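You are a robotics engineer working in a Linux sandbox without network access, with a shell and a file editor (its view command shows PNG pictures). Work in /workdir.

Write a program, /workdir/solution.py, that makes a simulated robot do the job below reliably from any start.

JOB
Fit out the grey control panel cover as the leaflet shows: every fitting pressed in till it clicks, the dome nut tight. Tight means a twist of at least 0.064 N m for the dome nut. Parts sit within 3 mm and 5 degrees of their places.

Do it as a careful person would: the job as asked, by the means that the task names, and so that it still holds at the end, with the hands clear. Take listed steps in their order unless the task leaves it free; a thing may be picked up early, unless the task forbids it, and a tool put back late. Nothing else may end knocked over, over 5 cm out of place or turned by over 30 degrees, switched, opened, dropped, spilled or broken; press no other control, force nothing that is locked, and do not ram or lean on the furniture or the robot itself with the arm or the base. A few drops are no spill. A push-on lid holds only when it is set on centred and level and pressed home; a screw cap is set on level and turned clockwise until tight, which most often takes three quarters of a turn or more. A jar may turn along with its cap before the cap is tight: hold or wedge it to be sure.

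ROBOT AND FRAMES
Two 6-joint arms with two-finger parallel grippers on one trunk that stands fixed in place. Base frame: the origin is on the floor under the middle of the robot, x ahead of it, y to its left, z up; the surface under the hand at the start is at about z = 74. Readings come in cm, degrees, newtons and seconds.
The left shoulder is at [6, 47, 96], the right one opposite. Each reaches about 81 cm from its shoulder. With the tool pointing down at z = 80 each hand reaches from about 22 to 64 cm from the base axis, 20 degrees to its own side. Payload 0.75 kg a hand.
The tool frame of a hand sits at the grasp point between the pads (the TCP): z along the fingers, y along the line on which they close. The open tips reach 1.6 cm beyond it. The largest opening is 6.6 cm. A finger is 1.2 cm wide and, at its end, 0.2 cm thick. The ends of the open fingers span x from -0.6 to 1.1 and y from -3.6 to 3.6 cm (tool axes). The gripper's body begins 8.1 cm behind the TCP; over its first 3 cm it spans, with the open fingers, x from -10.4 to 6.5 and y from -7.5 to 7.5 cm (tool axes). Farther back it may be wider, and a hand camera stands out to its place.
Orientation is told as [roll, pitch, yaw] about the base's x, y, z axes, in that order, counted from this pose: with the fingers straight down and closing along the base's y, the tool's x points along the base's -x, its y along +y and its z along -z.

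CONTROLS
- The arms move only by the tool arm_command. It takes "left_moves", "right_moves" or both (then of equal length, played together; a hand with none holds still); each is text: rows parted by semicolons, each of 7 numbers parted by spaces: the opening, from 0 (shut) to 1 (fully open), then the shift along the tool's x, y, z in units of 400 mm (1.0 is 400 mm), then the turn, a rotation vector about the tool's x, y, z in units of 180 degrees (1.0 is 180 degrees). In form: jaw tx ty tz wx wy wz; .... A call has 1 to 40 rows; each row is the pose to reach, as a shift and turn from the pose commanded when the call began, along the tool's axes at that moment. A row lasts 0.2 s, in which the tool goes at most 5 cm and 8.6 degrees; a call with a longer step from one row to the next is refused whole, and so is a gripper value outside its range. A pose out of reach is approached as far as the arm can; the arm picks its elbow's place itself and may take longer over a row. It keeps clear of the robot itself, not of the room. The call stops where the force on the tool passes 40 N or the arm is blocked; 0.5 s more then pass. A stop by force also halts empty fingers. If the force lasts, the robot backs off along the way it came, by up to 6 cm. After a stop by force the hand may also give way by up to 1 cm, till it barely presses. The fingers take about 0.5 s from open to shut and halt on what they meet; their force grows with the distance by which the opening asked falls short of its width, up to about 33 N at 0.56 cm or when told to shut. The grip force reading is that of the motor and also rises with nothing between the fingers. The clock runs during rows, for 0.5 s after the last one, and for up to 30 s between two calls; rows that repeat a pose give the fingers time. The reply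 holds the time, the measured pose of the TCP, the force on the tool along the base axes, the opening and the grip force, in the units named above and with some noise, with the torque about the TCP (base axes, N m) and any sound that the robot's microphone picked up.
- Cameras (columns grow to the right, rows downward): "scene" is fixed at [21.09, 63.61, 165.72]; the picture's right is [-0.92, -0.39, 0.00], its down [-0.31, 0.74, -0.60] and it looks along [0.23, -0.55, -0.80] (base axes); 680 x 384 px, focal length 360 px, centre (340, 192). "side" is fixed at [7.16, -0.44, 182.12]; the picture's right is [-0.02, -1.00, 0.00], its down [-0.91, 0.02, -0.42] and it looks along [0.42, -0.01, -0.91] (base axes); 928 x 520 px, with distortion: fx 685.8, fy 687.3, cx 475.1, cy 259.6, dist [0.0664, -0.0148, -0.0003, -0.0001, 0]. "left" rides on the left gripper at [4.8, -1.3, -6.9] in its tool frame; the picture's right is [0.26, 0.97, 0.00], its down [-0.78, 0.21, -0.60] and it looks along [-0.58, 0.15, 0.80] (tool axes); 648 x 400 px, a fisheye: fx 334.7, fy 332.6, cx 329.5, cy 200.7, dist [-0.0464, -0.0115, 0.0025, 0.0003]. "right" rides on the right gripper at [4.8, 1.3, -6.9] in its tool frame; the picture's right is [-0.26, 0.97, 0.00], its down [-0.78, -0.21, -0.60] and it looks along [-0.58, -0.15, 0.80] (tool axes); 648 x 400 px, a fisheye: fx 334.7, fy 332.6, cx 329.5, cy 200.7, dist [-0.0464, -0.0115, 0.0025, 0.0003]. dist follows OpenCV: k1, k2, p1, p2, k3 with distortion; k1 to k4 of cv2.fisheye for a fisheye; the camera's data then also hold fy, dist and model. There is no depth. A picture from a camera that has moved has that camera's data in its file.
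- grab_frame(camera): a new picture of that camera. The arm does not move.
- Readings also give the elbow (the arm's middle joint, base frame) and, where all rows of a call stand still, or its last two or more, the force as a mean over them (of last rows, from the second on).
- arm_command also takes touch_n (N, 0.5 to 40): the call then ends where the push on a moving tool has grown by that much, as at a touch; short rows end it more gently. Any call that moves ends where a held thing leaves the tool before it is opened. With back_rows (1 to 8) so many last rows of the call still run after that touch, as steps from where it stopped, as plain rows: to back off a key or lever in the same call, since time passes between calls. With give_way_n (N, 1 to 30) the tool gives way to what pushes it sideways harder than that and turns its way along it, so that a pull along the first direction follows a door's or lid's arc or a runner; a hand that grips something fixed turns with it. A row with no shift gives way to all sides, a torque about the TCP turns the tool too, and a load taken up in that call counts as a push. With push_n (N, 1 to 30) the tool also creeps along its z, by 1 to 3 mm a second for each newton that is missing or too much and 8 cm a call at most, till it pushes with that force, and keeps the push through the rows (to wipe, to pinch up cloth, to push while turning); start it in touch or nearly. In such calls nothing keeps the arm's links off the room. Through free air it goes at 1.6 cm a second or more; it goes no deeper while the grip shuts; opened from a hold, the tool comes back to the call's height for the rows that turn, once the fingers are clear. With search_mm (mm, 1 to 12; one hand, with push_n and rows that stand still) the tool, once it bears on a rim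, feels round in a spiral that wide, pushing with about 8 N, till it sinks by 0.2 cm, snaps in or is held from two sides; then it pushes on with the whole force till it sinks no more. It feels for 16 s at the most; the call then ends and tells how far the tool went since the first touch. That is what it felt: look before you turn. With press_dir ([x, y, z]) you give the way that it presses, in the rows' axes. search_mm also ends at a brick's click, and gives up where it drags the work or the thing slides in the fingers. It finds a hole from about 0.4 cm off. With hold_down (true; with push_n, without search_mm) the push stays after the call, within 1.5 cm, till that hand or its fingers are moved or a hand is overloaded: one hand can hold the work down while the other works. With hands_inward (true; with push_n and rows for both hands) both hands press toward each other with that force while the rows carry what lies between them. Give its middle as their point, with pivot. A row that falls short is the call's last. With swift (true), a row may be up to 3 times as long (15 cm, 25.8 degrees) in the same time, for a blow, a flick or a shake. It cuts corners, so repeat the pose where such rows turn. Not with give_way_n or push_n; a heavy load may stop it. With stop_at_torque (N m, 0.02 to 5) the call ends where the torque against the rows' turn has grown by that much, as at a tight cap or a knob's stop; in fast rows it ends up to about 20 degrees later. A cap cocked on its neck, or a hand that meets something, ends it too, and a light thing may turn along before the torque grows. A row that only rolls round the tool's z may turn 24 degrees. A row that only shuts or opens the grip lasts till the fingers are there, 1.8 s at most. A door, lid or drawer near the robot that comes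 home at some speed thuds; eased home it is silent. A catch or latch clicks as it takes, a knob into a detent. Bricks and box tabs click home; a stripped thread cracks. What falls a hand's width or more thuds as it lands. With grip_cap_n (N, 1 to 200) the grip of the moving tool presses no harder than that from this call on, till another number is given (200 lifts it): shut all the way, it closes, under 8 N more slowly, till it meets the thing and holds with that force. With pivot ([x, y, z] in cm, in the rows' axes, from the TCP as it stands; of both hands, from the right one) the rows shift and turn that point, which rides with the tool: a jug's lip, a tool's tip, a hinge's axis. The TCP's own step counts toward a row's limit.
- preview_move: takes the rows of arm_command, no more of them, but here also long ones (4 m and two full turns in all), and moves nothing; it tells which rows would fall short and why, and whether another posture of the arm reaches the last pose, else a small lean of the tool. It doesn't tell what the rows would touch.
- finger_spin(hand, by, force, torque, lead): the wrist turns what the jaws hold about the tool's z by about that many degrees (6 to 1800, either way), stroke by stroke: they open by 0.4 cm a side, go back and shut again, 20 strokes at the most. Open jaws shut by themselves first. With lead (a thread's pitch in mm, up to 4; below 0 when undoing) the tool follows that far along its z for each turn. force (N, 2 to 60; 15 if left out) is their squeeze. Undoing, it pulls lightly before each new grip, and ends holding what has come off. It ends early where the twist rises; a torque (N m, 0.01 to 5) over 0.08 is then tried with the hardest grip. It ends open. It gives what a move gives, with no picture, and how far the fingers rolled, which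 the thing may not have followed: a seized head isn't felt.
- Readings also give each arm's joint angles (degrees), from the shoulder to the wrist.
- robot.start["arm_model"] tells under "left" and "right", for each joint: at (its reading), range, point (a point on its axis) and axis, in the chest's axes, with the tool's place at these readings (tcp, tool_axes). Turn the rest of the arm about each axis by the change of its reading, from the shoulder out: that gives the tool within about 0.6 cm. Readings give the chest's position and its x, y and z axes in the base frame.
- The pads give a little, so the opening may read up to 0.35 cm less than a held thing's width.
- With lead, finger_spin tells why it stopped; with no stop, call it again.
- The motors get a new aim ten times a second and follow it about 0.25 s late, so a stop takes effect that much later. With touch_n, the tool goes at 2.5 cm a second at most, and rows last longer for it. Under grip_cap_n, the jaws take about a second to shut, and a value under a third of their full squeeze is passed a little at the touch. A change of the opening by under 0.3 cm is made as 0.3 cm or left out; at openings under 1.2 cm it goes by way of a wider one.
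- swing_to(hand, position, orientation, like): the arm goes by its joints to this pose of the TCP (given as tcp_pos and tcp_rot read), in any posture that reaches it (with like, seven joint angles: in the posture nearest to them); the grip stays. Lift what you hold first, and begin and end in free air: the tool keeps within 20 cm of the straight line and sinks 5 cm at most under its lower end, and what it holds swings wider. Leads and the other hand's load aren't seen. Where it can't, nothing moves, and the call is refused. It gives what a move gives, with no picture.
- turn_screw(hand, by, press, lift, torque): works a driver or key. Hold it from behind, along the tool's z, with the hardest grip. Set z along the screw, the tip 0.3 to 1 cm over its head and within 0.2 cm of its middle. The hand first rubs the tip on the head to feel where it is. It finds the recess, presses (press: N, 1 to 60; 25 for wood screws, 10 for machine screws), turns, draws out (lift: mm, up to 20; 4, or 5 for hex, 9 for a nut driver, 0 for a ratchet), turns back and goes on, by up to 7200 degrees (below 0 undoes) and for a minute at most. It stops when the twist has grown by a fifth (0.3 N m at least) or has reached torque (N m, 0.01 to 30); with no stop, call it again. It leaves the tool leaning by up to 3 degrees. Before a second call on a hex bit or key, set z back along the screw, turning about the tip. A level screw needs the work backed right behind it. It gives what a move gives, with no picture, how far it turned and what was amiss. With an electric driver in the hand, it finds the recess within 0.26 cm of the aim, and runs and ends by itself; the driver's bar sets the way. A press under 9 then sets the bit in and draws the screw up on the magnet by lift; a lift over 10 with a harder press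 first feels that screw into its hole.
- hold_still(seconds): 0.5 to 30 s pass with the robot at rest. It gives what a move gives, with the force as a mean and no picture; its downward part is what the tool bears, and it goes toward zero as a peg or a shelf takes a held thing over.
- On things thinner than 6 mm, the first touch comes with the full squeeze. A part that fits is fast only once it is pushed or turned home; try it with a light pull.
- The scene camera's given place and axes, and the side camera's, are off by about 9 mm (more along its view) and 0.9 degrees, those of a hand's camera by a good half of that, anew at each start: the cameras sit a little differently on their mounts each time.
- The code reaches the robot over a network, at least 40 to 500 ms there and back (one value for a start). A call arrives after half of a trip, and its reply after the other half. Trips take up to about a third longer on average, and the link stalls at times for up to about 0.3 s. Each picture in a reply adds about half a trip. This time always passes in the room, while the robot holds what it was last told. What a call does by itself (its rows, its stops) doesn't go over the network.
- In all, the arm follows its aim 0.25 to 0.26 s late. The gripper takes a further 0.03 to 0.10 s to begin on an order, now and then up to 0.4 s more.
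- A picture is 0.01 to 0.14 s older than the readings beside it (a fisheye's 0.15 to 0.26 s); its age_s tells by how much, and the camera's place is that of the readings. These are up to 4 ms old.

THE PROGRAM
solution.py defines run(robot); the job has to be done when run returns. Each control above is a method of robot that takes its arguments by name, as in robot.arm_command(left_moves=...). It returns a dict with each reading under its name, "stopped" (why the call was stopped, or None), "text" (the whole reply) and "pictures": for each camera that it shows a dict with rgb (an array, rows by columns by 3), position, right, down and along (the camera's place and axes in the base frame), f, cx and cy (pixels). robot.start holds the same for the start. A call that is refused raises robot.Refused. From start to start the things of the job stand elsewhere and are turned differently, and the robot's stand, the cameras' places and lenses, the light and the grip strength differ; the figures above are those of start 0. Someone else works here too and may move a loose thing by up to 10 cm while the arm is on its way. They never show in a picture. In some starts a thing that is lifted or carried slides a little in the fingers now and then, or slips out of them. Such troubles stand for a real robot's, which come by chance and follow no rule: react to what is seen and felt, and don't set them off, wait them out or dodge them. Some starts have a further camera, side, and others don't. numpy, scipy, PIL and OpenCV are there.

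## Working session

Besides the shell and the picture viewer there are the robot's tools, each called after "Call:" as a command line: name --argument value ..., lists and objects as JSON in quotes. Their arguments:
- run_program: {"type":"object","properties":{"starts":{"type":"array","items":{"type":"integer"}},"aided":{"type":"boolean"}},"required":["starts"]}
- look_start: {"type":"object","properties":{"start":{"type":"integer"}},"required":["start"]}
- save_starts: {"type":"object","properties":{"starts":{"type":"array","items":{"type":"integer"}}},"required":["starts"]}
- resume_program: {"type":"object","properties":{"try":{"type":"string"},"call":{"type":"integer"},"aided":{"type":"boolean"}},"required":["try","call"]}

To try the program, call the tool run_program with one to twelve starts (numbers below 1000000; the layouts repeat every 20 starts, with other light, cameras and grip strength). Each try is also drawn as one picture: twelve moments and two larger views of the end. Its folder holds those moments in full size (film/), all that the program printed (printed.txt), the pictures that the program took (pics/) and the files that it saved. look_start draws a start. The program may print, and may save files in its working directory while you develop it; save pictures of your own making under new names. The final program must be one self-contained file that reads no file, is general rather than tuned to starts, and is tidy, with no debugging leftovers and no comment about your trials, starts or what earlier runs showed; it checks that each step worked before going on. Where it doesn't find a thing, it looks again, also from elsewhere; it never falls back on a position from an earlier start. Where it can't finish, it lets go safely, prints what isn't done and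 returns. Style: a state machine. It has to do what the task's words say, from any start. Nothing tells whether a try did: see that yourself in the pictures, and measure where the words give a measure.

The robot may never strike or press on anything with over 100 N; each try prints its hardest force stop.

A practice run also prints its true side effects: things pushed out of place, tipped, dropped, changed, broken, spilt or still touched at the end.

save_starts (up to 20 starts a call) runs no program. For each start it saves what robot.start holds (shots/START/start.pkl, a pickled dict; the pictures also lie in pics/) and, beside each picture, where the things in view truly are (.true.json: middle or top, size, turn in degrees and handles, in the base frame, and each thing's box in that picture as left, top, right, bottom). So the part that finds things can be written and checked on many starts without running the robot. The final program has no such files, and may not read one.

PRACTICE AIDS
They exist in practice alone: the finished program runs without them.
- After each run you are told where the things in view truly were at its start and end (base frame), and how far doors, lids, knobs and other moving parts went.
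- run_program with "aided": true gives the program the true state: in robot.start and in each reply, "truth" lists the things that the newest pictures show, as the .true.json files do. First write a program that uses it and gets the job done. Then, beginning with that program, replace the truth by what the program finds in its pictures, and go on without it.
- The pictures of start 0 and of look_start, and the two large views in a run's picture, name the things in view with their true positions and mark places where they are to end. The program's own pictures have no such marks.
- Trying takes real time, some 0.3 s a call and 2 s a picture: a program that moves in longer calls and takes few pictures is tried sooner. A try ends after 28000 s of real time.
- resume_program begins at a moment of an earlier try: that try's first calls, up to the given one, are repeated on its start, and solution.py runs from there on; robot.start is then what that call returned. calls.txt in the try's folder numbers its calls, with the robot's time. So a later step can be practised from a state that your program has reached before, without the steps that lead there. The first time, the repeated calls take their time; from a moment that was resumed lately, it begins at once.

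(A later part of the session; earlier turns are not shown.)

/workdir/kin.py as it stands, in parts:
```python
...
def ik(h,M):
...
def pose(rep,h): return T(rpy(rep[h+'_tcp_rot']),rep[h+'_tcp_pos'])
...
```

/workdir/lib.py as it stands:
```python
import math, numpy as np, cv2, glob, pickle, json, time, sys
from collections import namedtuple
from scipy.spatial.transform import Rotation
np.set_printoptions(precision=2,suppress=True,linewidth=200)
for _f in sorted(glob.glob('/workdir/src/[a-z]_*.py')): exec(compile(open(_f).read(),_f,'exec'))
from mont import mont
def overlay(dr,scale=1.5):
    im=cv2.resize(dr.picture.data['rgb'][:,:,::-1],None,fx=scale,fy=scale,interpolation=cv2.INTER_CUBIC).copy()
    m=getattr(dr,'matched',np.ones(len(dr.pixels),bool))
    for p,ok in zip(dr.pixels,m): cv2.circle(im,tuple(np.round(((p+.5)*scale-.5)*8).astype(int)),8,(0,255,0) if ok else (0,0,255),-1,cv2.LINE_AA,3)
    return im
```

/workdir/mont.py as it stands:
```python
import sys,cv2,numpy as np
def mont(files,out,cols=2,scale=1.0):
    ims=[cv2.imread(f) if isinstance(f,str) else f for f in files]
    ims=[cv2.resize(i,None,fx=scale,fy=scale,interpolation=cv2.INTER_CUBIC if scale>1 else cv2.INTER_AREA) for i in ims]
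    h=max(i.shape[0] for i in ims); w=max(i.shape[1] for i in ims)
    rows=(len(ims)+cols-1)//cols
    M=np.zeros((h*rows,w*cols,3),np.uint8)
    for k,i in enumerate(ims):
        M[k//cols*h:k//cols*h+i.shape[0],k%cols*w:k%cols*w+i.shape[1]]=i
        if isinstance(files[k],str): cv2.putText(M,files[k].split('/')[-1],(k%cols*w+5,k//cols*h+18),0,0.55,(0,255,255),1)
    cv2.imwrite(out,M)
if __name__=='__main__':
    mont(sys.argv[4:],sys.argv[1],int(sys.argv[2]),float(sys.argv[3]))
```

```bash
cd /workdir; cut -c1-170 runs/005_start0/dev.txt | grep -v "^grab" | grep qerr | head -60; head -5 runs/005_start0/calls.txt | cut -c1-200; cat runs/005_start0/printed.txt | head
```

```text
board left t=3.8 qerr [-0.18 -1.29  0.43  0.87 -0.24 -0.48] p [45.01 40.85 89.31] dp [ 0.01 -0.15 -0.69] F [13.3, -1.8, -2.3] w 6.59 0.1 None rt 6.3
board right t=3.8 qerr [ 0.07  0.28  0.46 -0.17 -0.59  0.44] p [ 46.08 -32.97  90.43] dp [0.08 0.03 0.43] F [0.7, 0.2, 4.9] w 6.59 0.2 None rt 6.3
board left t=7.1 qerr [-0.18 -0.99  0.77  4.31 -0.25 -3.8 ] p [42.05 37.88 80.56] dp [ 0.05 -0.12 -0.44] F [10.1, -2.8, -5.7] w 6.59 0.1 None rt 4.0
board right t=7.1 qerr [ 0.41 -0.01  0.7   0.08 -0.3   0.36] p [ 43.53 -30.11  81.3 ] dp [ 0.53 -0.11  0.3 ] F [4.0, 2.5, 2.7] w 6.59 0.1 None rt 4.0
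board left t=10.0 qerr [ 0.29 -1.02  0.22  5.18  0.07 -4.57] p [41.9  45.55 80.96] dp [-0.1  -0.45 -0.54] F [9.3, -0.9, -6.5] w 6.59 0.1 None rt 3.0
board right t=10.0 qerr [ 0.26 -0.81  0.51 -1.92 -0.28  2.16] p [ 46.03 -39.07  80.58] dp [ 0.03 -0.07 -0.42] F [9.6, 3.5, -5.8] w 6.59 0.1 None rt 3.0
board left t=13.1 qerr [ 0.12  0.37 -0.53  2.06  0.37 -1.36] p [50.7  36.71 81.03] dp [-0.3  -0.29  0.03] F [-9.7, 2.4, 2.4] w 6.59 0.1 None rt 3.9
board right t=13.1 qerr [-0.05  0.13 -0.15  0.25 -0.09  0.09] p [ 51.93 -29.04  81.04] dp [-0.07 -0.04  0.04] F [-9.8, -5.4, 1.9] w 6.59 0.0 None rt 3.9
board left t=15.9 qerr [ 0.45  0.23 -0.44  1.43 -0.41 -0.44] p [56.59 43.44 80.9 ] dp [-0.41 -0.56 -0.1 ] F [-10.6, 0.1, 3.5] w 6.59 0.0 None rt 2.8
board right t=15.9 qerr [-0.02 -0.17  0.09  0.07 -0.14 -0.09] p [ 57.97 -36.01  80.87] dp [-0.03 -0.01 -0.13] F [-11.4, -3.2, 2.4] w 6.59 0.2 None rt 2.8
board left t=20.6 qerr [ 0.25 -0.11 -0.54  1.1  -0.07 -0.07] p [56.69 43.47 80.75] dp [-0.31 -0.53 -0.25] F [-13.7, -1.9, 2.0] w 6.59 0.0 None rt 5.7
board right t=20.6 qerr [-0.26  0.23 -0.28  0.14  0.14 -0.41] p [ 57.89 -35.82  81.06] dp [-0.11  0.18  0.06] F [-13.6, -1.1, 2.3] w 6.59 0.1 None rt 5.8
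board left t=23.6 qerr [-0.03 -1.39  0.34  1.53 -0.54 -0.86] p [47.8  38.65 80.24] dp [-0.2  -0.35 -0.76] F [12.8, -0.2, -6.3] w 6.59 0.2 None rt 4.2
board right t=23.6 qerr [ 0.06 -1.35  1.04  0.36 -0.62 -0.04] p [ 50.12 -29.03  80.32] dp [ 0.12 -0.03 -0.68] F [13.0, 2.6, -5.0] w 6.59 0.0 None rt 4.2
board left t=26.5 qerr [ 0.15 -1.49  0.15  1.81 -0.34 -1.31] p [41.85 45.47 81.29] dp [-0.15 -0.53 -0.71] F [10.6, 0.8, -6.1] w 6.59 0.1 None rt 4.5
board right t=26.5 qerr [-0.27 -1.14  0.68 -0.13 -0.24 -0.2 ] p [ 46.07 -38.75  80.48] dp [ 0.07  0.25 -0.52] F [11.7, 0.4, -5.3] w 6.59 0.1 None rt 4.5
board left t=29.6 qerr [ 0.04  0.49 -0.79  1.2   0.26 -0.8 ] p [43.58 35.75 84.01] dp [-0.42 -0.25  0.01] F [-9.7, 3.5, 1.1] w 6.59 0.0 None rt 5.1
board right t=29.6 qerr [-0.02  0.17 -0.14  0.16  0.01 -0.21] p [ 44.97 -28.05  84.07] dp [-0.03 -0.05  0.07] F [-10.1, -4.5, 0.2] w 6.59 0.0 None rt 5.1
board left t=33.5 qerr [ 0.23  0.39 -0.88  1.14  0.45 -0.14] p [46.6  40.57 83.91] dp [-0.4  -0.43 -0.09] F [-11.3, 1.2, 0.4] w 6.59 0.0 None rt 3.8
board right t=33.5 qerr [-0.3   0.11 -0.01  0.07 -0.32 -0.14] p [ 47.85 -33.83  84.08] dp [-0.15  0.17  0.08] F [-7.8, -2.6, 0.8] w 6.59 0.0 None rt 3.8
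board left t=37.1 qerr [-0.12 -0.97  0.08  0.99  0.43 -0.23] p [47.85 40.93 83.28] dp [-0.15 -0.07 -0.72] F [9.4, -2.1, -6.7] w 6.59 0.1 None rt 4.7
board right t=37.1 qerr [ 0.1  -0.8   0.7  -0.73 -0.71  0.87] p [ 49.09 -34.11  83.64] dp [ 0.09 -0.11 -0.36] F [10.4, 3.6, -5.6] w 6.59 0.1 None rt 4.7
board left t=40.4 qerr [ 0.33 -0.03 -0.28  1.17  0.3  -0.22] p [57.75 40.53 81.76] dp [-0.25 -0.47 -0.24] F [-11.6, 2.4, 2.2] w 6.59 0.1 None rt 2.8
board right t=40.4 qerr [-0.1   0.3  -0.58  0.33  0.15 -0.36] p [ 58.78 -33.01  82.  ] dp [-0.22 -0.01  0.  ] F [-12.0, -3.9, 3.1] w 6.59 0.1 None rt 2.8
 left t=43.0 qerr [ 0.19 -1.32 -1.17  0.41  0.73  0.65] p [57.27 37.85 86.15] dp [-0.73 -0.15 -1.85] F [0.0, 0.0, -8.3] w 6.59 0.1 None rt 1.7
 right t=43.0 qerr [-0.09 -1.47 -0.08  0.09 -0.15 -0.25] p [ 58.7  -33.06  86.55] dp [-0.3  -0.06 -1.45] F [-0.8, -0.6, -6.6] w 6.59 0.0 None rt 1.7
cover left t=45.6 qerr [ 0.14  0.74 -1.09  0.75  0.08 -0.47] p [56.49 14.04 83.06] dp [-0.51  0.04  0.06] F [-10.0, 7.4, 2.5] w 6.59 0.1 None rt 3.0
cover right t=45.6 qerr [-0.27 -0.72  0.22  0.56 -0.09 -0.66] p [ 51.92 -13.85  87.46] dp [-0.08  0.15 -0.54] F [5.5, 7.7, -0.4] w 6.59 0.1 None rt 3.0
 right t=49.0 qerr [ 0.11 -1.11  0.54 -0.1  -0.01  0.26] p [ 52.16 -33.01  87.37] dp [ 0.16 -0.01 -0.63] F [10.6, 4.7, -4.7] w 6.59 0.1 None rt 2.5
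 left t=50.6 qerr [ 0.07  0.54 -0.51  0.87  0.2  -0.85] p [52.74  4.94 81.19] dp [-0.26 -0.06  0.19] F [-9.1, 11.7, 3.5] w 6.59 0.0 None rt 1.6
 left t=52.8 qerr [ 0.05 -0.89  0.19  0.84 -0.19 -0.52] p [47.79 12.08 81.19] dp [-0.21  0.08 -0.81] F [8.6, -10.1, -7.0] w 6.59 0.1 None rt 3.6
 left t=55.0 qerr [-0.19  1.08 -1.6   0.17  0.7   0.2 ] p [49.73  7.41 88.15] dp [-0.27  0.41  0.15] F [-9.3, 10.3, 1.2] w 6.59 0.0 None rt 2.8
 left t=58.8 qerr [ 0.02 -1.14  0.05  0.82  0.37 -0.42] p [51.86 37.83 87.06] dp [-0.14 -0.17 -0.94] F [12.6, -5.0, -4.3] w 6.59 0.0 None rt 3.7
 right t=61.6 qerr [ 0.03  0.09 -0.3   0.07 -0.27  0.2 ] p [55.92 -6.21 81.88] dp [-0.08 -0.21 -0.12] F [-6.7, -5.1, 2.3] w 6.59 0.0 None rt 4.4
 right t=63.9 qerr [ 0.08 -1.84  0.9   0.27 -0.39  0.36] p [48.11 -4.18 80.62] dp [ 0.11 -0.18 -1.38] F [10.1, 12.3, -6.8] w 6.59 0.0 None rt 2.2
 right t=66.1 qerr [ 0.18 -1.45 -0.76  0.8   0.03 -0.43] p [47.96 -4.62 88.1 ] dp [-0.04 -0.62 -1.9 ] F [0.0, -0.1, -6.4] w 6.59 0.1 None rt 2.1
 right t=69.7 qerr [-0.19 -0.65  0.11  0.18 -0.16  0.05] p [ 51.95 -32.91  91.53] dp [-0.05  0.09 -0.47] F [12.3, 6.2, -1.8] w 6.59 0.1 None rt 4.3
 left t=69.7 qerr [-0.06 -0.97 -0.68  1.03  0.27 -0.25] p [51.52 37.96 90.75] dp [-0.48 -0.04 -1.25] F [1.2, 0.4, -6.9] w 6.59 0.0 None rt 4.3
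 right t=75.9 qerr [ 0.2   0.23 -0.31  0.18 -0.02  0.43] p [ 41.97 -25.26  92.02] dp [-0.03 -0.26  0.02] F [-9.3, -6.3, -1.1] w 6.59 0.0 None rt 9.9
 left t=75.9 qerr [-0.26  0.59 -0.8   0.61  0.42 -0.59] p [41.79 25.12 92.05] dp [-0.21  0.12  0.05] F [-10.0, 6.1, -1.7] w 6.59 0.1 None rt 9.9
 left t=80.5 qerr [-0.03  0.76 -0.5   0.21 -0.14 -0.23] p [29.85  8.16 86.37] dp [-0.15  0.16  0.37] F [-4.7, 9.2, 0.7] w 6.59 0.0 None rt 6.0
 right t=80.5 qerr [ 0.27 -0.86  0.46  1.07 -0.07 -0.82] p [ 30.24 -14.18  83.52] dp [ 0.24 -0.18 -0.48] F [7.5, 7.0, -4.7] w 6.59 0.0 None rt 6.0
 left t=85.4 qerr [-0.27  0.65 -0.6   0.11  0.13 -0.12] p [30.07  6.26 86.25] dp [0.07 0.26 0.25] F [-6.6, 11.5, 1.2] w 6.59 0.0 None rt 5.1
 left t=88.8 qerr [-0.11  0.55 -0.39 -0.04 -0.02 -0.09] p [30.02  6.17 86.27] dp [0.02 0.17 0.27] F [-5.0, 9.4, 0.3] w 0.0 24.3 None rt 3.9
 right t=93.0 qerr [-0.37 -0.61  0.62  0.13  0.18 -0.6 ] p [ 30.21 -24.73  87.93] dp [ 0.21  0.27 -0.07] F [8.0, 4.3, -4.1] w 6.59 0.1 None rt 2.3
 left t=96.4 qerr [-0.11 -0.92  0.56  0.56 -0.1  -0.18] p [32.96 21.9  79.55] dp [-0.04 -0.1  -0.45] F [8.2, -8.8, -6.1] w 6.59 0.0 None rt 5.1
 right t=96.4 qerr [ 0.17  0.21 -0.23  0.46  0.15 -0.15] p [ 33.16 -22.18  80.08] dp [ 0.16 -0.18  0.08] F [-4.9, -6.6, 2.2] w 6.59 0.0 None rt 5.1
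 left t=99.7 qerr [-0.12 -0.83  0.44  0.51 -0.07 -0.54] p [32.95 21.94 79.58] dp [-0.05 -0.06 -0.42] F [7.1, -8.3, -5.7] w 5.29 0.0 None rt 2.7
 right t=99.7 qerr [ 0.1   0.26 -0.24  0.72  0.15 -0.51] p [ 33.2  -22.19  80.12] dp [ 0.2  -0.19  0.12] F [-3.5, -4.7, 1.8] w 5.29 0.1 None rt 2.7
 left t=102.8 qerr [-0.09 -0.76  0.42  0.16 -0.14 -0.27] p [33.02 22.   79.64] dp [ 0.02 -0.   -0.36] F [6.7, -6.0, -3.8] w 3.99 0.1 None rt 2.9
 right t=102.8 qerr [ 0.14  0.17 -0.09  0.51  0.09 -0.27] p [ 33.2  -22.13  80.1 ] dp [ 0.2  -0.13  0.1 ] F [-5.0, -5.6, 2.0] w 3.99 0.1 None rt 2.9
 left t=106.1 qerr [-0.09 -0.72  0.39  0.16 -0.15 -0.27] p [33.01 22.01 79.66] dp [ 0.01  0.01 -0.34] F [3.9, -4.7, -4.4] w 2.69 0.1 None rt 3.4
 right t=106.1 qerr [ 0.13  0.16 -0.07  0.38  0.13 -0.12] p [ 33.18 -22.09  80.09] dp [ 0.18 -0.09  0.09] F [-4.3, -5.2, 1.9] w 2.6 0.1 None rt 3.4
 left t=109.3 qerr [-0.15 -0.64  0.38  0.21 -0.12 -0.36] p [33.04 22.01 79.7 ] dp [ 0.04  0.01 -0.3 ] F [3.4, -4.1, -3.8] w 1.28 0.1 None rt 2.9
 right t=109.3 qerr [ 0.15  0.16 -0.07  0.67  0.17 -0.42] p [ 33.27 -22.13  80.1 ] dp [ 0.27 -0.13  0.1 ] F [-0.5, -1.7, 2.0] w 1.3 0.0 None rt 2.9
 left t=112.6 qerr [-0.11 -0.59  0.32  0.13 -0.07 -0.29] p [33.04 22.01 79.72] dp [ 0.04  0.01 -0.28] F [3.8, -5.3, -3.3] w 0.0 25.9 None rt 2.5
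 right t=112.6 qerr [ 0.14  0.09  0.01  0.5   0.07 -0.26] p [ 33.23 -22.1   80.08] dp [ 0.23 -0.1   0.08] F [-2.3, -2.7, 1.7] w 0.0 25.9 None rt 2.5
1 3.8 s arm_command
2 4.1 s grab_frame
3 4.7 s grab_frame
4 7.1 s arm_command
5 7.5 s grab_frame
```

```bash
cd /workdir; export OMP_NUM_THREADS=1; cat > t1.py <<'E'
from lib import *
import kin
for s in (1,2):
  L=pickle.load(open(f'runs/004_start{s}/log.pkl','rb'))
  for h in ('left',):
    pc=pm=None
    for e in L[1:]:
        if e[0]!='move': continue
        c=kin.ik(h,e[1][h]); m=kin.ik(h,kin.pose(e[2],h))
        if pc is not None: print('%-10s t=%.1f'%(e[3],e[2]['time_s']),'dcmd',c-pc,'err',c-m,'dp',kin.pose(e[2],h)[:3,3]-e[1][h][:3,3])
        pc,pm=c,m
E
python3 t1.py; tail -32 runs/004_start1/printed.txt | cut -c1-250
```

```text
step 2.0   t=4.4 dcmd [ 2. -2.  2.  2. -2.  2.] err [-0.21 -1.31  0.21  1.19 -0.11 -0.62] dp [-0.13 -0.03 -1.07]
step 4.0   t=5.5 dcmd [ 2. -2.  2.  2. -2.  2.] err [-0.21 -1.54  0.4   1.76  0.02 -0.84] dp [-0.05 -0.19 -1.15]
step 4.1   t=6.6 dcmd [ 0.1 -0.1  0.1  0.1 -0.1  0.1] err [-0.2  -1.55  0.44  1.77  0.01 -1.03] dp [-0.03 -0.2  -1.14]
step 4.2   t=7.7 dcmd [ 0.1 -0.1  0.1  0.1 -0.1  0.1] err [-0.09 -1.33  0.02  0.97  0.28 -0.37] dp [-0.11 -0.1  -1.14]
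step 4.3   t=8.8 dcmd [ 0.1 -0.1  0.1  0.1 -0.1  0.1] err [-0.01 -1.3   0.18  1.16  0.11 -0.45] dp [-0.12 -0.21 -1.05]
step 4.4   t=9.9 dcmd [ 0.1 -0.1  0.1  0.1 -0.1  0.1] err [ 0.08 -1.38  0.28  1.27 -0.01 -0.37] dp [-0.14 -0.3  -1.08]
step 4.6   t=11.0 dcmd [ 0.2 -0.2  0.2  0.2 -0.2  0.2] err [ 0.04 -1.35  0.11  1.32  0.09 -0.81] dp [-0.19 -0.26 -1.14]
step 4.8   t=12.1 dcmd [ 0.2 -0.2  0.2  0.2 -0.2  0.2] err [-0.04 -1.36  0.22  1.63  0.11 -0.84] dp [-0.13 -0.28 -1.09]
step 4.8   t=13.2 dcmd [0. 0. 0. 0. 0. 0.] err [-0.05 -1.33  0.19  1.63  0.1  -0.85] dp [-0.14 -0.27 -1.08]
step 4.5   t=14.4 dcmd [-0.3  0.3 -0.3 -0.3  0.3 -0.3] err [-0.16 -1.   -0.19  1.26  0.12 -0.75] dp [-0.24 -0.05 -1.  ]
step 4.2   t=15.4 dcmd [-0.3  0.3 -0.3 -0.3  0.3 -0.3] err [-0.15 -0.7  -0.41  0.94  0.32 -0.76] dp [-0.24  0.01 -0.84]
step 3.9   t=16.6 dcmd [-0.3  0.3 -0.3 -0.3  0.3 -0.3] err [-0.27 -0.4  -0.48  1.29  0.27 -1.07] dp [-0.25  0.06 -0.63]
step 3.6   t=17.6 dcmd [-0.3  0.3 -0.3 -0.3  0.3 -0.3] err [-0.05 -0.11 -0.14  1.1  -0.1  -0.84] dp [-0.2  -0.12 -0.22]
step 3.3   t=18.8 dcmd [-0.3  0.3 -0.3 -0.3  0.3 -0.3] err [-0.3   0.2  -0.39  1.3   0.12 -0.84] dp [-0.18  0.05 -0.06]
step 3.0   t=19.9 dcmd [-0.3  0.3 -0.3 -0.3  0.3 -0.3] err [-0.31  0.27 -0.29  1.31 -0.15 -1.05] dp [-0.19  0.07  0.02]
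step 2.7   t=21.0 dcmd [-0.3  0.3 -0.3 -0.3  0.3 -0.3] err [-0.17  0.44 -0.66  1.03  0.33 -0.95] dp [-0.25  0.01  0.02]
step 2.4   t=22.1 dcmd [-0.3  0.3 -0.3 -0.3  0.3 -0.3] err [ 0.    0.25 -0.51  0.71  0.22 -0.17] dp [-0.25 -0.07 -0.07]
step 2.1   t=23.2 dcmd [-0.3  0.3 -0.3 -0.3  0.3 -0.3] err [-0.08  0.2  -0.37  0.66  0.13 -0.48] dp [-0.17 -0.01 -0.03]
step 1.8   t=24.4 dcmd [-0.3  0.3 -0.3 -0.3  0.3 -0.3] err [-0.26  0.42 -0.7   1.42  0.4  -1.02] dp [-0.25  0.01 -0.01]
step 1.7   t=25.5 dcmd [-0.1  0.1 -0.1 -0.1  0.1 -0.1] err [-0.31  0.43 -0.68  1.35  0.47 -1.19] dp [-0.2   0.05  0.02]
step 1.6   t=26.6 dcmd [-0.1  0.1 -0.1 -0.1  0.1 -0.1] err [-0.09  0.56 -0.81  1.07  0.55 -0.86] dp [-0.27 -0.06  0.08]
step 1.5   t=27.7 dcmd [-0.1  0.1 -0.1 -0.1  0.1 -0.1] err [-0.17  0.42 -0.67  1.1   0.26 -0.67] dp [-0.28  0.01 -0.01]
step 1.4   t=28.8 dcmd [-0.1  0.1 -0.1 -0.1  0.1 -0.1] err [-0.21  0.44 -0.67  1.07  0.33 -0.67] dp [-0.24  0.04  0.02]
step 0.0   t=29.9 dcmd [-1.4  1.4 -1.4 -1.4  1.4 -1.4] err [-0.05  0.5  -0.95  1.    0.75 -0.78] dp [-0.3  -0.07 -0.03]
step 0.0   t=31.0 dcmd [0. 0. 0. 0. 0. 0.] err [-0.05  0.51 -0.98  0.98  0.86 -0.76] dp [-0.28 -0.08 -0.02]
step 2.0   t=32.1 dcmd [ 2. -2.  2.  2. -2.  2.] err [-0.13 -1.19  0.11  1.3  -0.13 -0.63] dp [-0.21 -0.1  -1.02]
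step 0.0   t=33.2 dcmd [-2.  2. -2. -2.  2. -2.] err [-0.1   0.49 -0.79  1.33  0.62 -1.08] dp [-0.27 -0.12  0.04]
step 2.0   t=34.3 dcmd [ 2. -2.  2.  2. -2.  2.] err [-0.13 -1.27  0.29  1.39 -0.42 -0.52] dp [-0.22 -0.11 -1.03]
big 0.0    t=39.3 dcmd [-2.  2. -2. -2.  2. -2.] err [-0.27  0.4  -0.55  1.28  0.17 -1.11] dp [-0.22  0.04  0.04]
big -3.0   t=40.7 dcmd [-1.5 -1.5 -1.5 -3.  -3.  -3. ] err [-0.15 -1.07 -0.43  1.2  -0.42 -0.74] dp [-0.48  0.11 -1.31]
big 0.0    t=42.0 dcmd [1.5 1.5 1.5 3.  3.  3. ] err [ 0.05  0.41 -0.11  1.14  0.63 -0.25] dp [ 0.03 -0.37  0.36]
big 3.0    t=43.3 dcmd [1.5 1.5 1.5 3.  3.  3. ] err [-0.03  0.72 -0.07  1.2   0.11 -0.43] dp [-0.02 -0.29  0.56]
big 0.0    t=44.6 dcmd [-1.5 -1.5 -1.5 -3.  -3.  -3. ] err [ 0.2  -0.8  -0.68  0.79  0.25 -0.26] dp [-0.55 -0.13 -1.08]
off        t=45.9 dcmd [-1.5 -1.5 -1.5 -3.  -3.  -3. ] err [-0.09 -1.02 -1.    0.9   0.05 -0.73] dp [-0.62  0.2  -1.55]
step 2.0   t=4.1 dcmd [ 2. -2.  2.  2. -2.  2.] err [ 0.04 -1.08 -0.15  1.14  0.01 -0.25] dp [-0.34 -0.17 -1.06]
step 4.0   t=5.2 dcmd [ 2. -2.  2.  2. -2.  2.] err [-0.13 -0.92 -0.33  1.37  0.11 -0.46] dp [-0.33 -0.06 -1.02]
step 4.1   t=6.3 dcmd [ 0.1 -0.1  0.1  0.1 -0.1  0.1] err [-0.03 -0.86 -0.26  1.54 -0.01 -0.51] dp [-0.36 -0.17 -0.95]
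step 4.2   t=7.5 dcmd [ 0.1 -0.1  0.1  0.1 -0.1  0.1] err [ 0.02 -0.84 -0.27  0.94 -0.03 -0.26] dp [-0.33 -0.1  -0.92]
step 4.3   t=8.6 dcmd [ 0.1 -0.1  0.1  0.1 -0.1  0.1] err [ 0.14 -0.84 -0.22  0.97  0.32 -0.05] dp [-0.25 -0.27 -0.85]
step 4.4   t=9.7 dcmd [ 0.1 -0.1  0.1  0.1 -0.1  0.1] err [ 0.05 -0.76 -0.23  1.17  0.19 -0.39] dp [-0.27 -0.21 -0.81]
step 4.6   t=10.8 dcmd [ 0.2 -0.2  0.2  0.2 -0.2  0.2] err [-0.11 -0.91 -0.1   1.53  0.07 -1.02] dp [-0.23 -0.15 -0.89]
step 4.8   t=12.0 dcmd [ 0.2 -0.2  0.2  0.2 -0.2  0.2] err [ 0.02 -1.06  0.11  0.99 -0.18 -0.57] dp [-0.2  -0.16 -0.92]
step 4.8   t=13.1 dcmd [0. 0. 0. 0. 0. 0.] err [ 0.01 -1.02  0.09  1.   -0.2  -0.58] dp [-0.21 -0.15 -0.9 ]
step 4.5   t=14.2 dcmd [-0.3  0.3 -0.3 -0.3  0.3 -0.3] err [-0.26 -0.71 -0.23  1.41  0.1  -1.06] dp [-0.22  0.01 -0.78]
step 4.2   t=15.4 dcmd [-0.3  0.3 -0.3 -0.3  0.3 -0.3] err [-0.42 -0.33 -0.67  1.37  0.54 -1.24] dp [-0.23  0.16 -0.65]
step 3.9   t=16.5 dcmd [-0.3  0.3 -0.3 -0.3  0.3 -0.3] err [-0.28 -0.09 -0.78  1.26  0.28 -1.23] dp [-0.37  0.12 -0.54]
step 3.6   t=17.6 dcmd [-0.3  0.3 -0.3 -0.3  0.3 -0.3] err [-0.15  0.28 -0.92  0.87  0.26 -0.35] dp [-0.41  0.11 -0.29]
step 3.3   t=18.7 dcmd [-0.3  0.3 -0.3 -0.3  0.3 -0.3] err [-0.18  0.52 -1.04  0.83  0.44 -0.53] dp [-0.39  0.13 -0.12]
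step 3.0   t=19.9 dcmd [-0.3  0.3 -0.3 -0.3  0.3 -0.3] err [-0.41  0.67 -0.8   1.37  0.16 -0.99] dp [-0.3   0.19  0.11]
step 2.7   t=21.0 dcmd [-0.3  0.3 -0.3 -0.3  0.3 -0.3] err [-0.24  0.69 -1.    0.98  0.4  -0.6 ] dp [-0.35  0.13  0.05]
step 2.4   t=22.1 dcmd [-0.3  0.3 -0.3 -0.3  0.3 -0.3] err [-0.25  0.55 -0.66  1.4   0.42 -0.84] dp [-0.22 -0.01  0.12]
step 2.1   t=23.3 dcmd [-0.3  0.3 -0.3 -0.3  0.3 -0.3] err [-0.05  0.57 -0.67  0.95 -0.02 -0.4 ] dp [-0.37 -0.02  0.09]
step 1.8   t=24.4 dcmd [-0.3  0.3 -0.3 -0.3  0.3 -0.3] err [-0.2   0.56 -0.82  0.74  0.24 -0.63] dp [-0.3   0.14  0.03]
step 1.7   t=25.6 dcmd [-0.1  0.1 -0.1 -0.1  0.1 -0.1] err [-0.09  0.57 -0.72  0.65  0.12 -0.46] dp [-0.31  0.07  0.08]
step 1.6   t=26.7 dcmd [-0.1  0.1 -0.1 -0.1  0.1 -0.1] err [-0.13  0.51 -0.73  0.47  0.18 -0.34] dp [-0.27  0.13  0.04]
step 1.5   t=27.8 dcmd [-0.1  0.1 -0.1 -0.1  0.1 -0.1] err [-0.23  0.56 -0.65  1.26 -0.01 -0.76] dp [-0.32  0.05  0.1 ]
step 1.4   t=28.9 dcmd [-0.1  0.1 -0.1 -0.1  0.1 -0.1] err [-0.33  0.64 -0.68  1.17  0.05 -0.87] dp [-0.27  0.15  0.15]
step 0.0   t=30.1 dcmd [-1.4  1.4 -1.4 -1.4  1.4 -1.4] err [-0.26  0.89 -1.04  1.08  0.16 -0.85] dp [-0.4   0.17  0.19]
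step 0.0   t=31.2 dcmd [0. 0. 0. 0. 0. 0.] err [-0.29  0.85 -0.98  1.25  0.14 -1.01] dp [-0.38  0.15  0.19]
step 2.0   t=32.3 dcmd [ 2. -2.  2.  2. -2.  2.] err [-0.1  -0.47 -0.61  1.16  0.07 -0.59] dp [-0.44  0.01 -0.78]
step 0.0   t=33.5 dcmd [-2.  2. -2. -2.  2. -2.] err [ 0.04  0.73 -1.    0.88  0.25 -0.61] dp [-0.46 -0.04  0.09]
step 2.0   t=34.7 dcmd [ 2. -2.  2.  2. -2.  2.] err [ 0.   -1.09  0.08  1.23  0.2  -0.54] dp [-0.16 -0.24 -0.91]
big 0.0    t=39.5 dcmd [-2.  2. -2. -2.  2. -2.] err [ 0.16  0.75 -1.12  0.89  0.46 -0.41] dp [-0.51 -0.14  0.06]
big -3.0   t=40.9 dcmd [-1.5 -1.5 -1.5 -3.  -3.  -3. ] err [-0.16 -0.72 -0.67  0.91 -0.18 -0.75] dp [-0.46  0.19 -1.1 ]
big 0.0    t=42.2 dcmd [1.5 1.5 1.5 3.  3.  3. ] err [-0.03  0.63  0.03  1.2   0.27 -0.38] dp [ 0.05 -0.31  0.6 ]
big 3.0    t=43.6 dcmd [1.5 1.5 1.5 3.  3.  3. ] err [ 0.01  0.71  0.02  1.18  0.44 -0.45] dp [ 0.11 -0.39  0.63]
big 0.0    t=44.9 dcmd [-1.5 -1.5 -1.5 -3.  -3.  -3. ] err [-0.08 -0.8  -0.32  0.8  -0.41 -0.72] dp [-0.45  0.1  -0.95]
off        t=46.2 dcmd [-1.5 -1.5 -1.5 -3.  -3.  -3. ] err [-0.43 -1.   -0.64  1.24 -0.11 -1.14] dp [-0.37  0.34 -1.33]
step 2.0 left t=34.3 qerr [-0.13 -1.27  0.29  1.39 -0.42 -0.52] p [52.5  26.98 87.85] dp [-0.22 -0.11 -1.03] F [13.3, -6.0, -3.5] w 6.6 0.0 None rt 3.2
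step 2.0 right t=34.3 qerr [ 0.03 -1.28  0.28  0.17 -0.11  0.02] p [ 50.76 -23.18  87.85] dp [-0.01 -0.08 -0.99] F [12.8, 6.8, -3.0] w 6.6 0.0 None rt 3.2
[array([-0.17, -1.11,  0.19,  1.54, -0.26, -0.95]), array([ 0.02, -1.21,  0.22,  0.18, -0.12,  0.01])]
big 0.0 left t=39.3 qerr [-0.27  0.4  -0.55  1.28  0.17 -1.11] p [51.78 25.04 88.04] dp [-0.22  0.04  0.04] F [-5.7, 3.1, 1.4] w 6.6 0.0 None rt 2.1
big 0.0 right t=39.3 qerr [ 0.11  0.48 -0.83 -0.3   0.48  0.03] p [ 51.78 -25.13  88.  ] dp [-0.22 -0.13  0.  ] F [-11.4, -5.4, 0.1] w 6.6 0.0 None rt 2.1
big -3.0 left t=40.7 qerr [-0.15 -1.07 -0.43  1.2  -0.42 -0.74] p [52.33 22.37 89.34] dp [-0.48  0.11 -1.31] F [2.4, -1.9, -5.5] w 6.6 0.1 None rt 3.6
big -3.0 right t=40.7 qerr [-0.22 -0.99 -0.07  0.28 -0.91 -0.24] p [ 54.2  -26.    89.64] dp [-0.43 -0.07 -1.08] F [2.7, 2.6, -4.8] w 6.6 0.1 None rt 3.6
big 0.0 left t=42.0 qerr [ 0.05  0.41 -0.11  1.14  0.63 -0.25] p [52.03 24.63 88.36] dp [ 0.03 -0.37  0.36] F [1.0, -1.1, 2.2] w 6.6 0.1 None rt 3.1
big 0.0 right t=42.0 qerr [ 0.01  0.24  0.82  0.78 -0.13 -0.33] p [ 52.5  -24.97  88.69] dp [0.5  0.03 0.69] F [1.0, 1.2, 3.4] w 6.6 0.1 None rt 3.1
big 3.0 left t=43.3 qerr [-0.03  0.72 -0.07  1.2   0.11 -0.43] p [50.97 27.51 86.17] dp [-0.02 -0.29  0.56] F [-0.3, -0.3, 2.1] w 6.6 0.0 None rt 3.3
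big 3.0 right t=43.3 qerr [ 0.2   0.25  0.76  0.03 -0.13  0.49] p [ 49.68 -24.13  86.15] dp [0.49 0.06 0.61] F [1.6, 0.5, 2.6] w 6.6 0.0 None rt 3.3
big 0.0 left t=44.6 qerr [ 0.2  -0.8  -0.68  0.79  0.25 -0.26] p [51.45 24.87 86.92] dp [-0.55 -0.13 -1.08] F [4.7, -3.1, -3.2] w 6.6 0.0 None rt 2.8
big 0.0 right t=44.6 qerr [-0.14 -1.25 -0.06  0.06 -0.92 -0.12] p [ 51.49 -25.15  86.76] dp [-0.51 -0.15 -1.24] F [-0.2, 0.3, -5.3] w 6.6 0.1 None rt 2.8
off left t=45.9 qerr [-0.09 -1.02 -1.    0.9   0.05 -0.73] p [52.19 22.46 89.1 ] dp [-0.62  0.2  -1.55] F [3.1, -2.5, -5.4] w 6.6 0.0 None rt 3.9
off right t=45.9 qerr [-0.17 -0.96 -0.52  0.25 -0.7  -0.38] p [ 54.05 -26.1   89.42] dp [-0.58 -0.17 -1.3 ] F [2.0, 2.1, -5.3] w 6.6 0.1 None rt 3.9
wall 1798164733.4623983
Traceback (most recent call last):
  File "solution.py", line 23, in run
    d.send({h:[fk(h,q[h])]+[fk(h,q[h]+np.array(amp)*(-1)**k*(1-k/12)) for k in range(13)] for h in A},tag='dither')
    ~~~~~~^^^^^^^^^^^^^^^^^^^^^^^^^^^^^^^^^^^^^^^^^^^^^^^^^^^^^^^^^^^^^^^^^^^^^^^^^^^^^^^^^^^^^^^^^^^^^^^^^^^^^^^^^
  File "/workdir/dev.py", line 21, in send
    rep=s.r.arm_command(**{h+'_moves':s.rows(h,v,jaw) for h,v in plans.items()},**kw)
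Refused: row 3 steps farther than a row can; nothing moved
```

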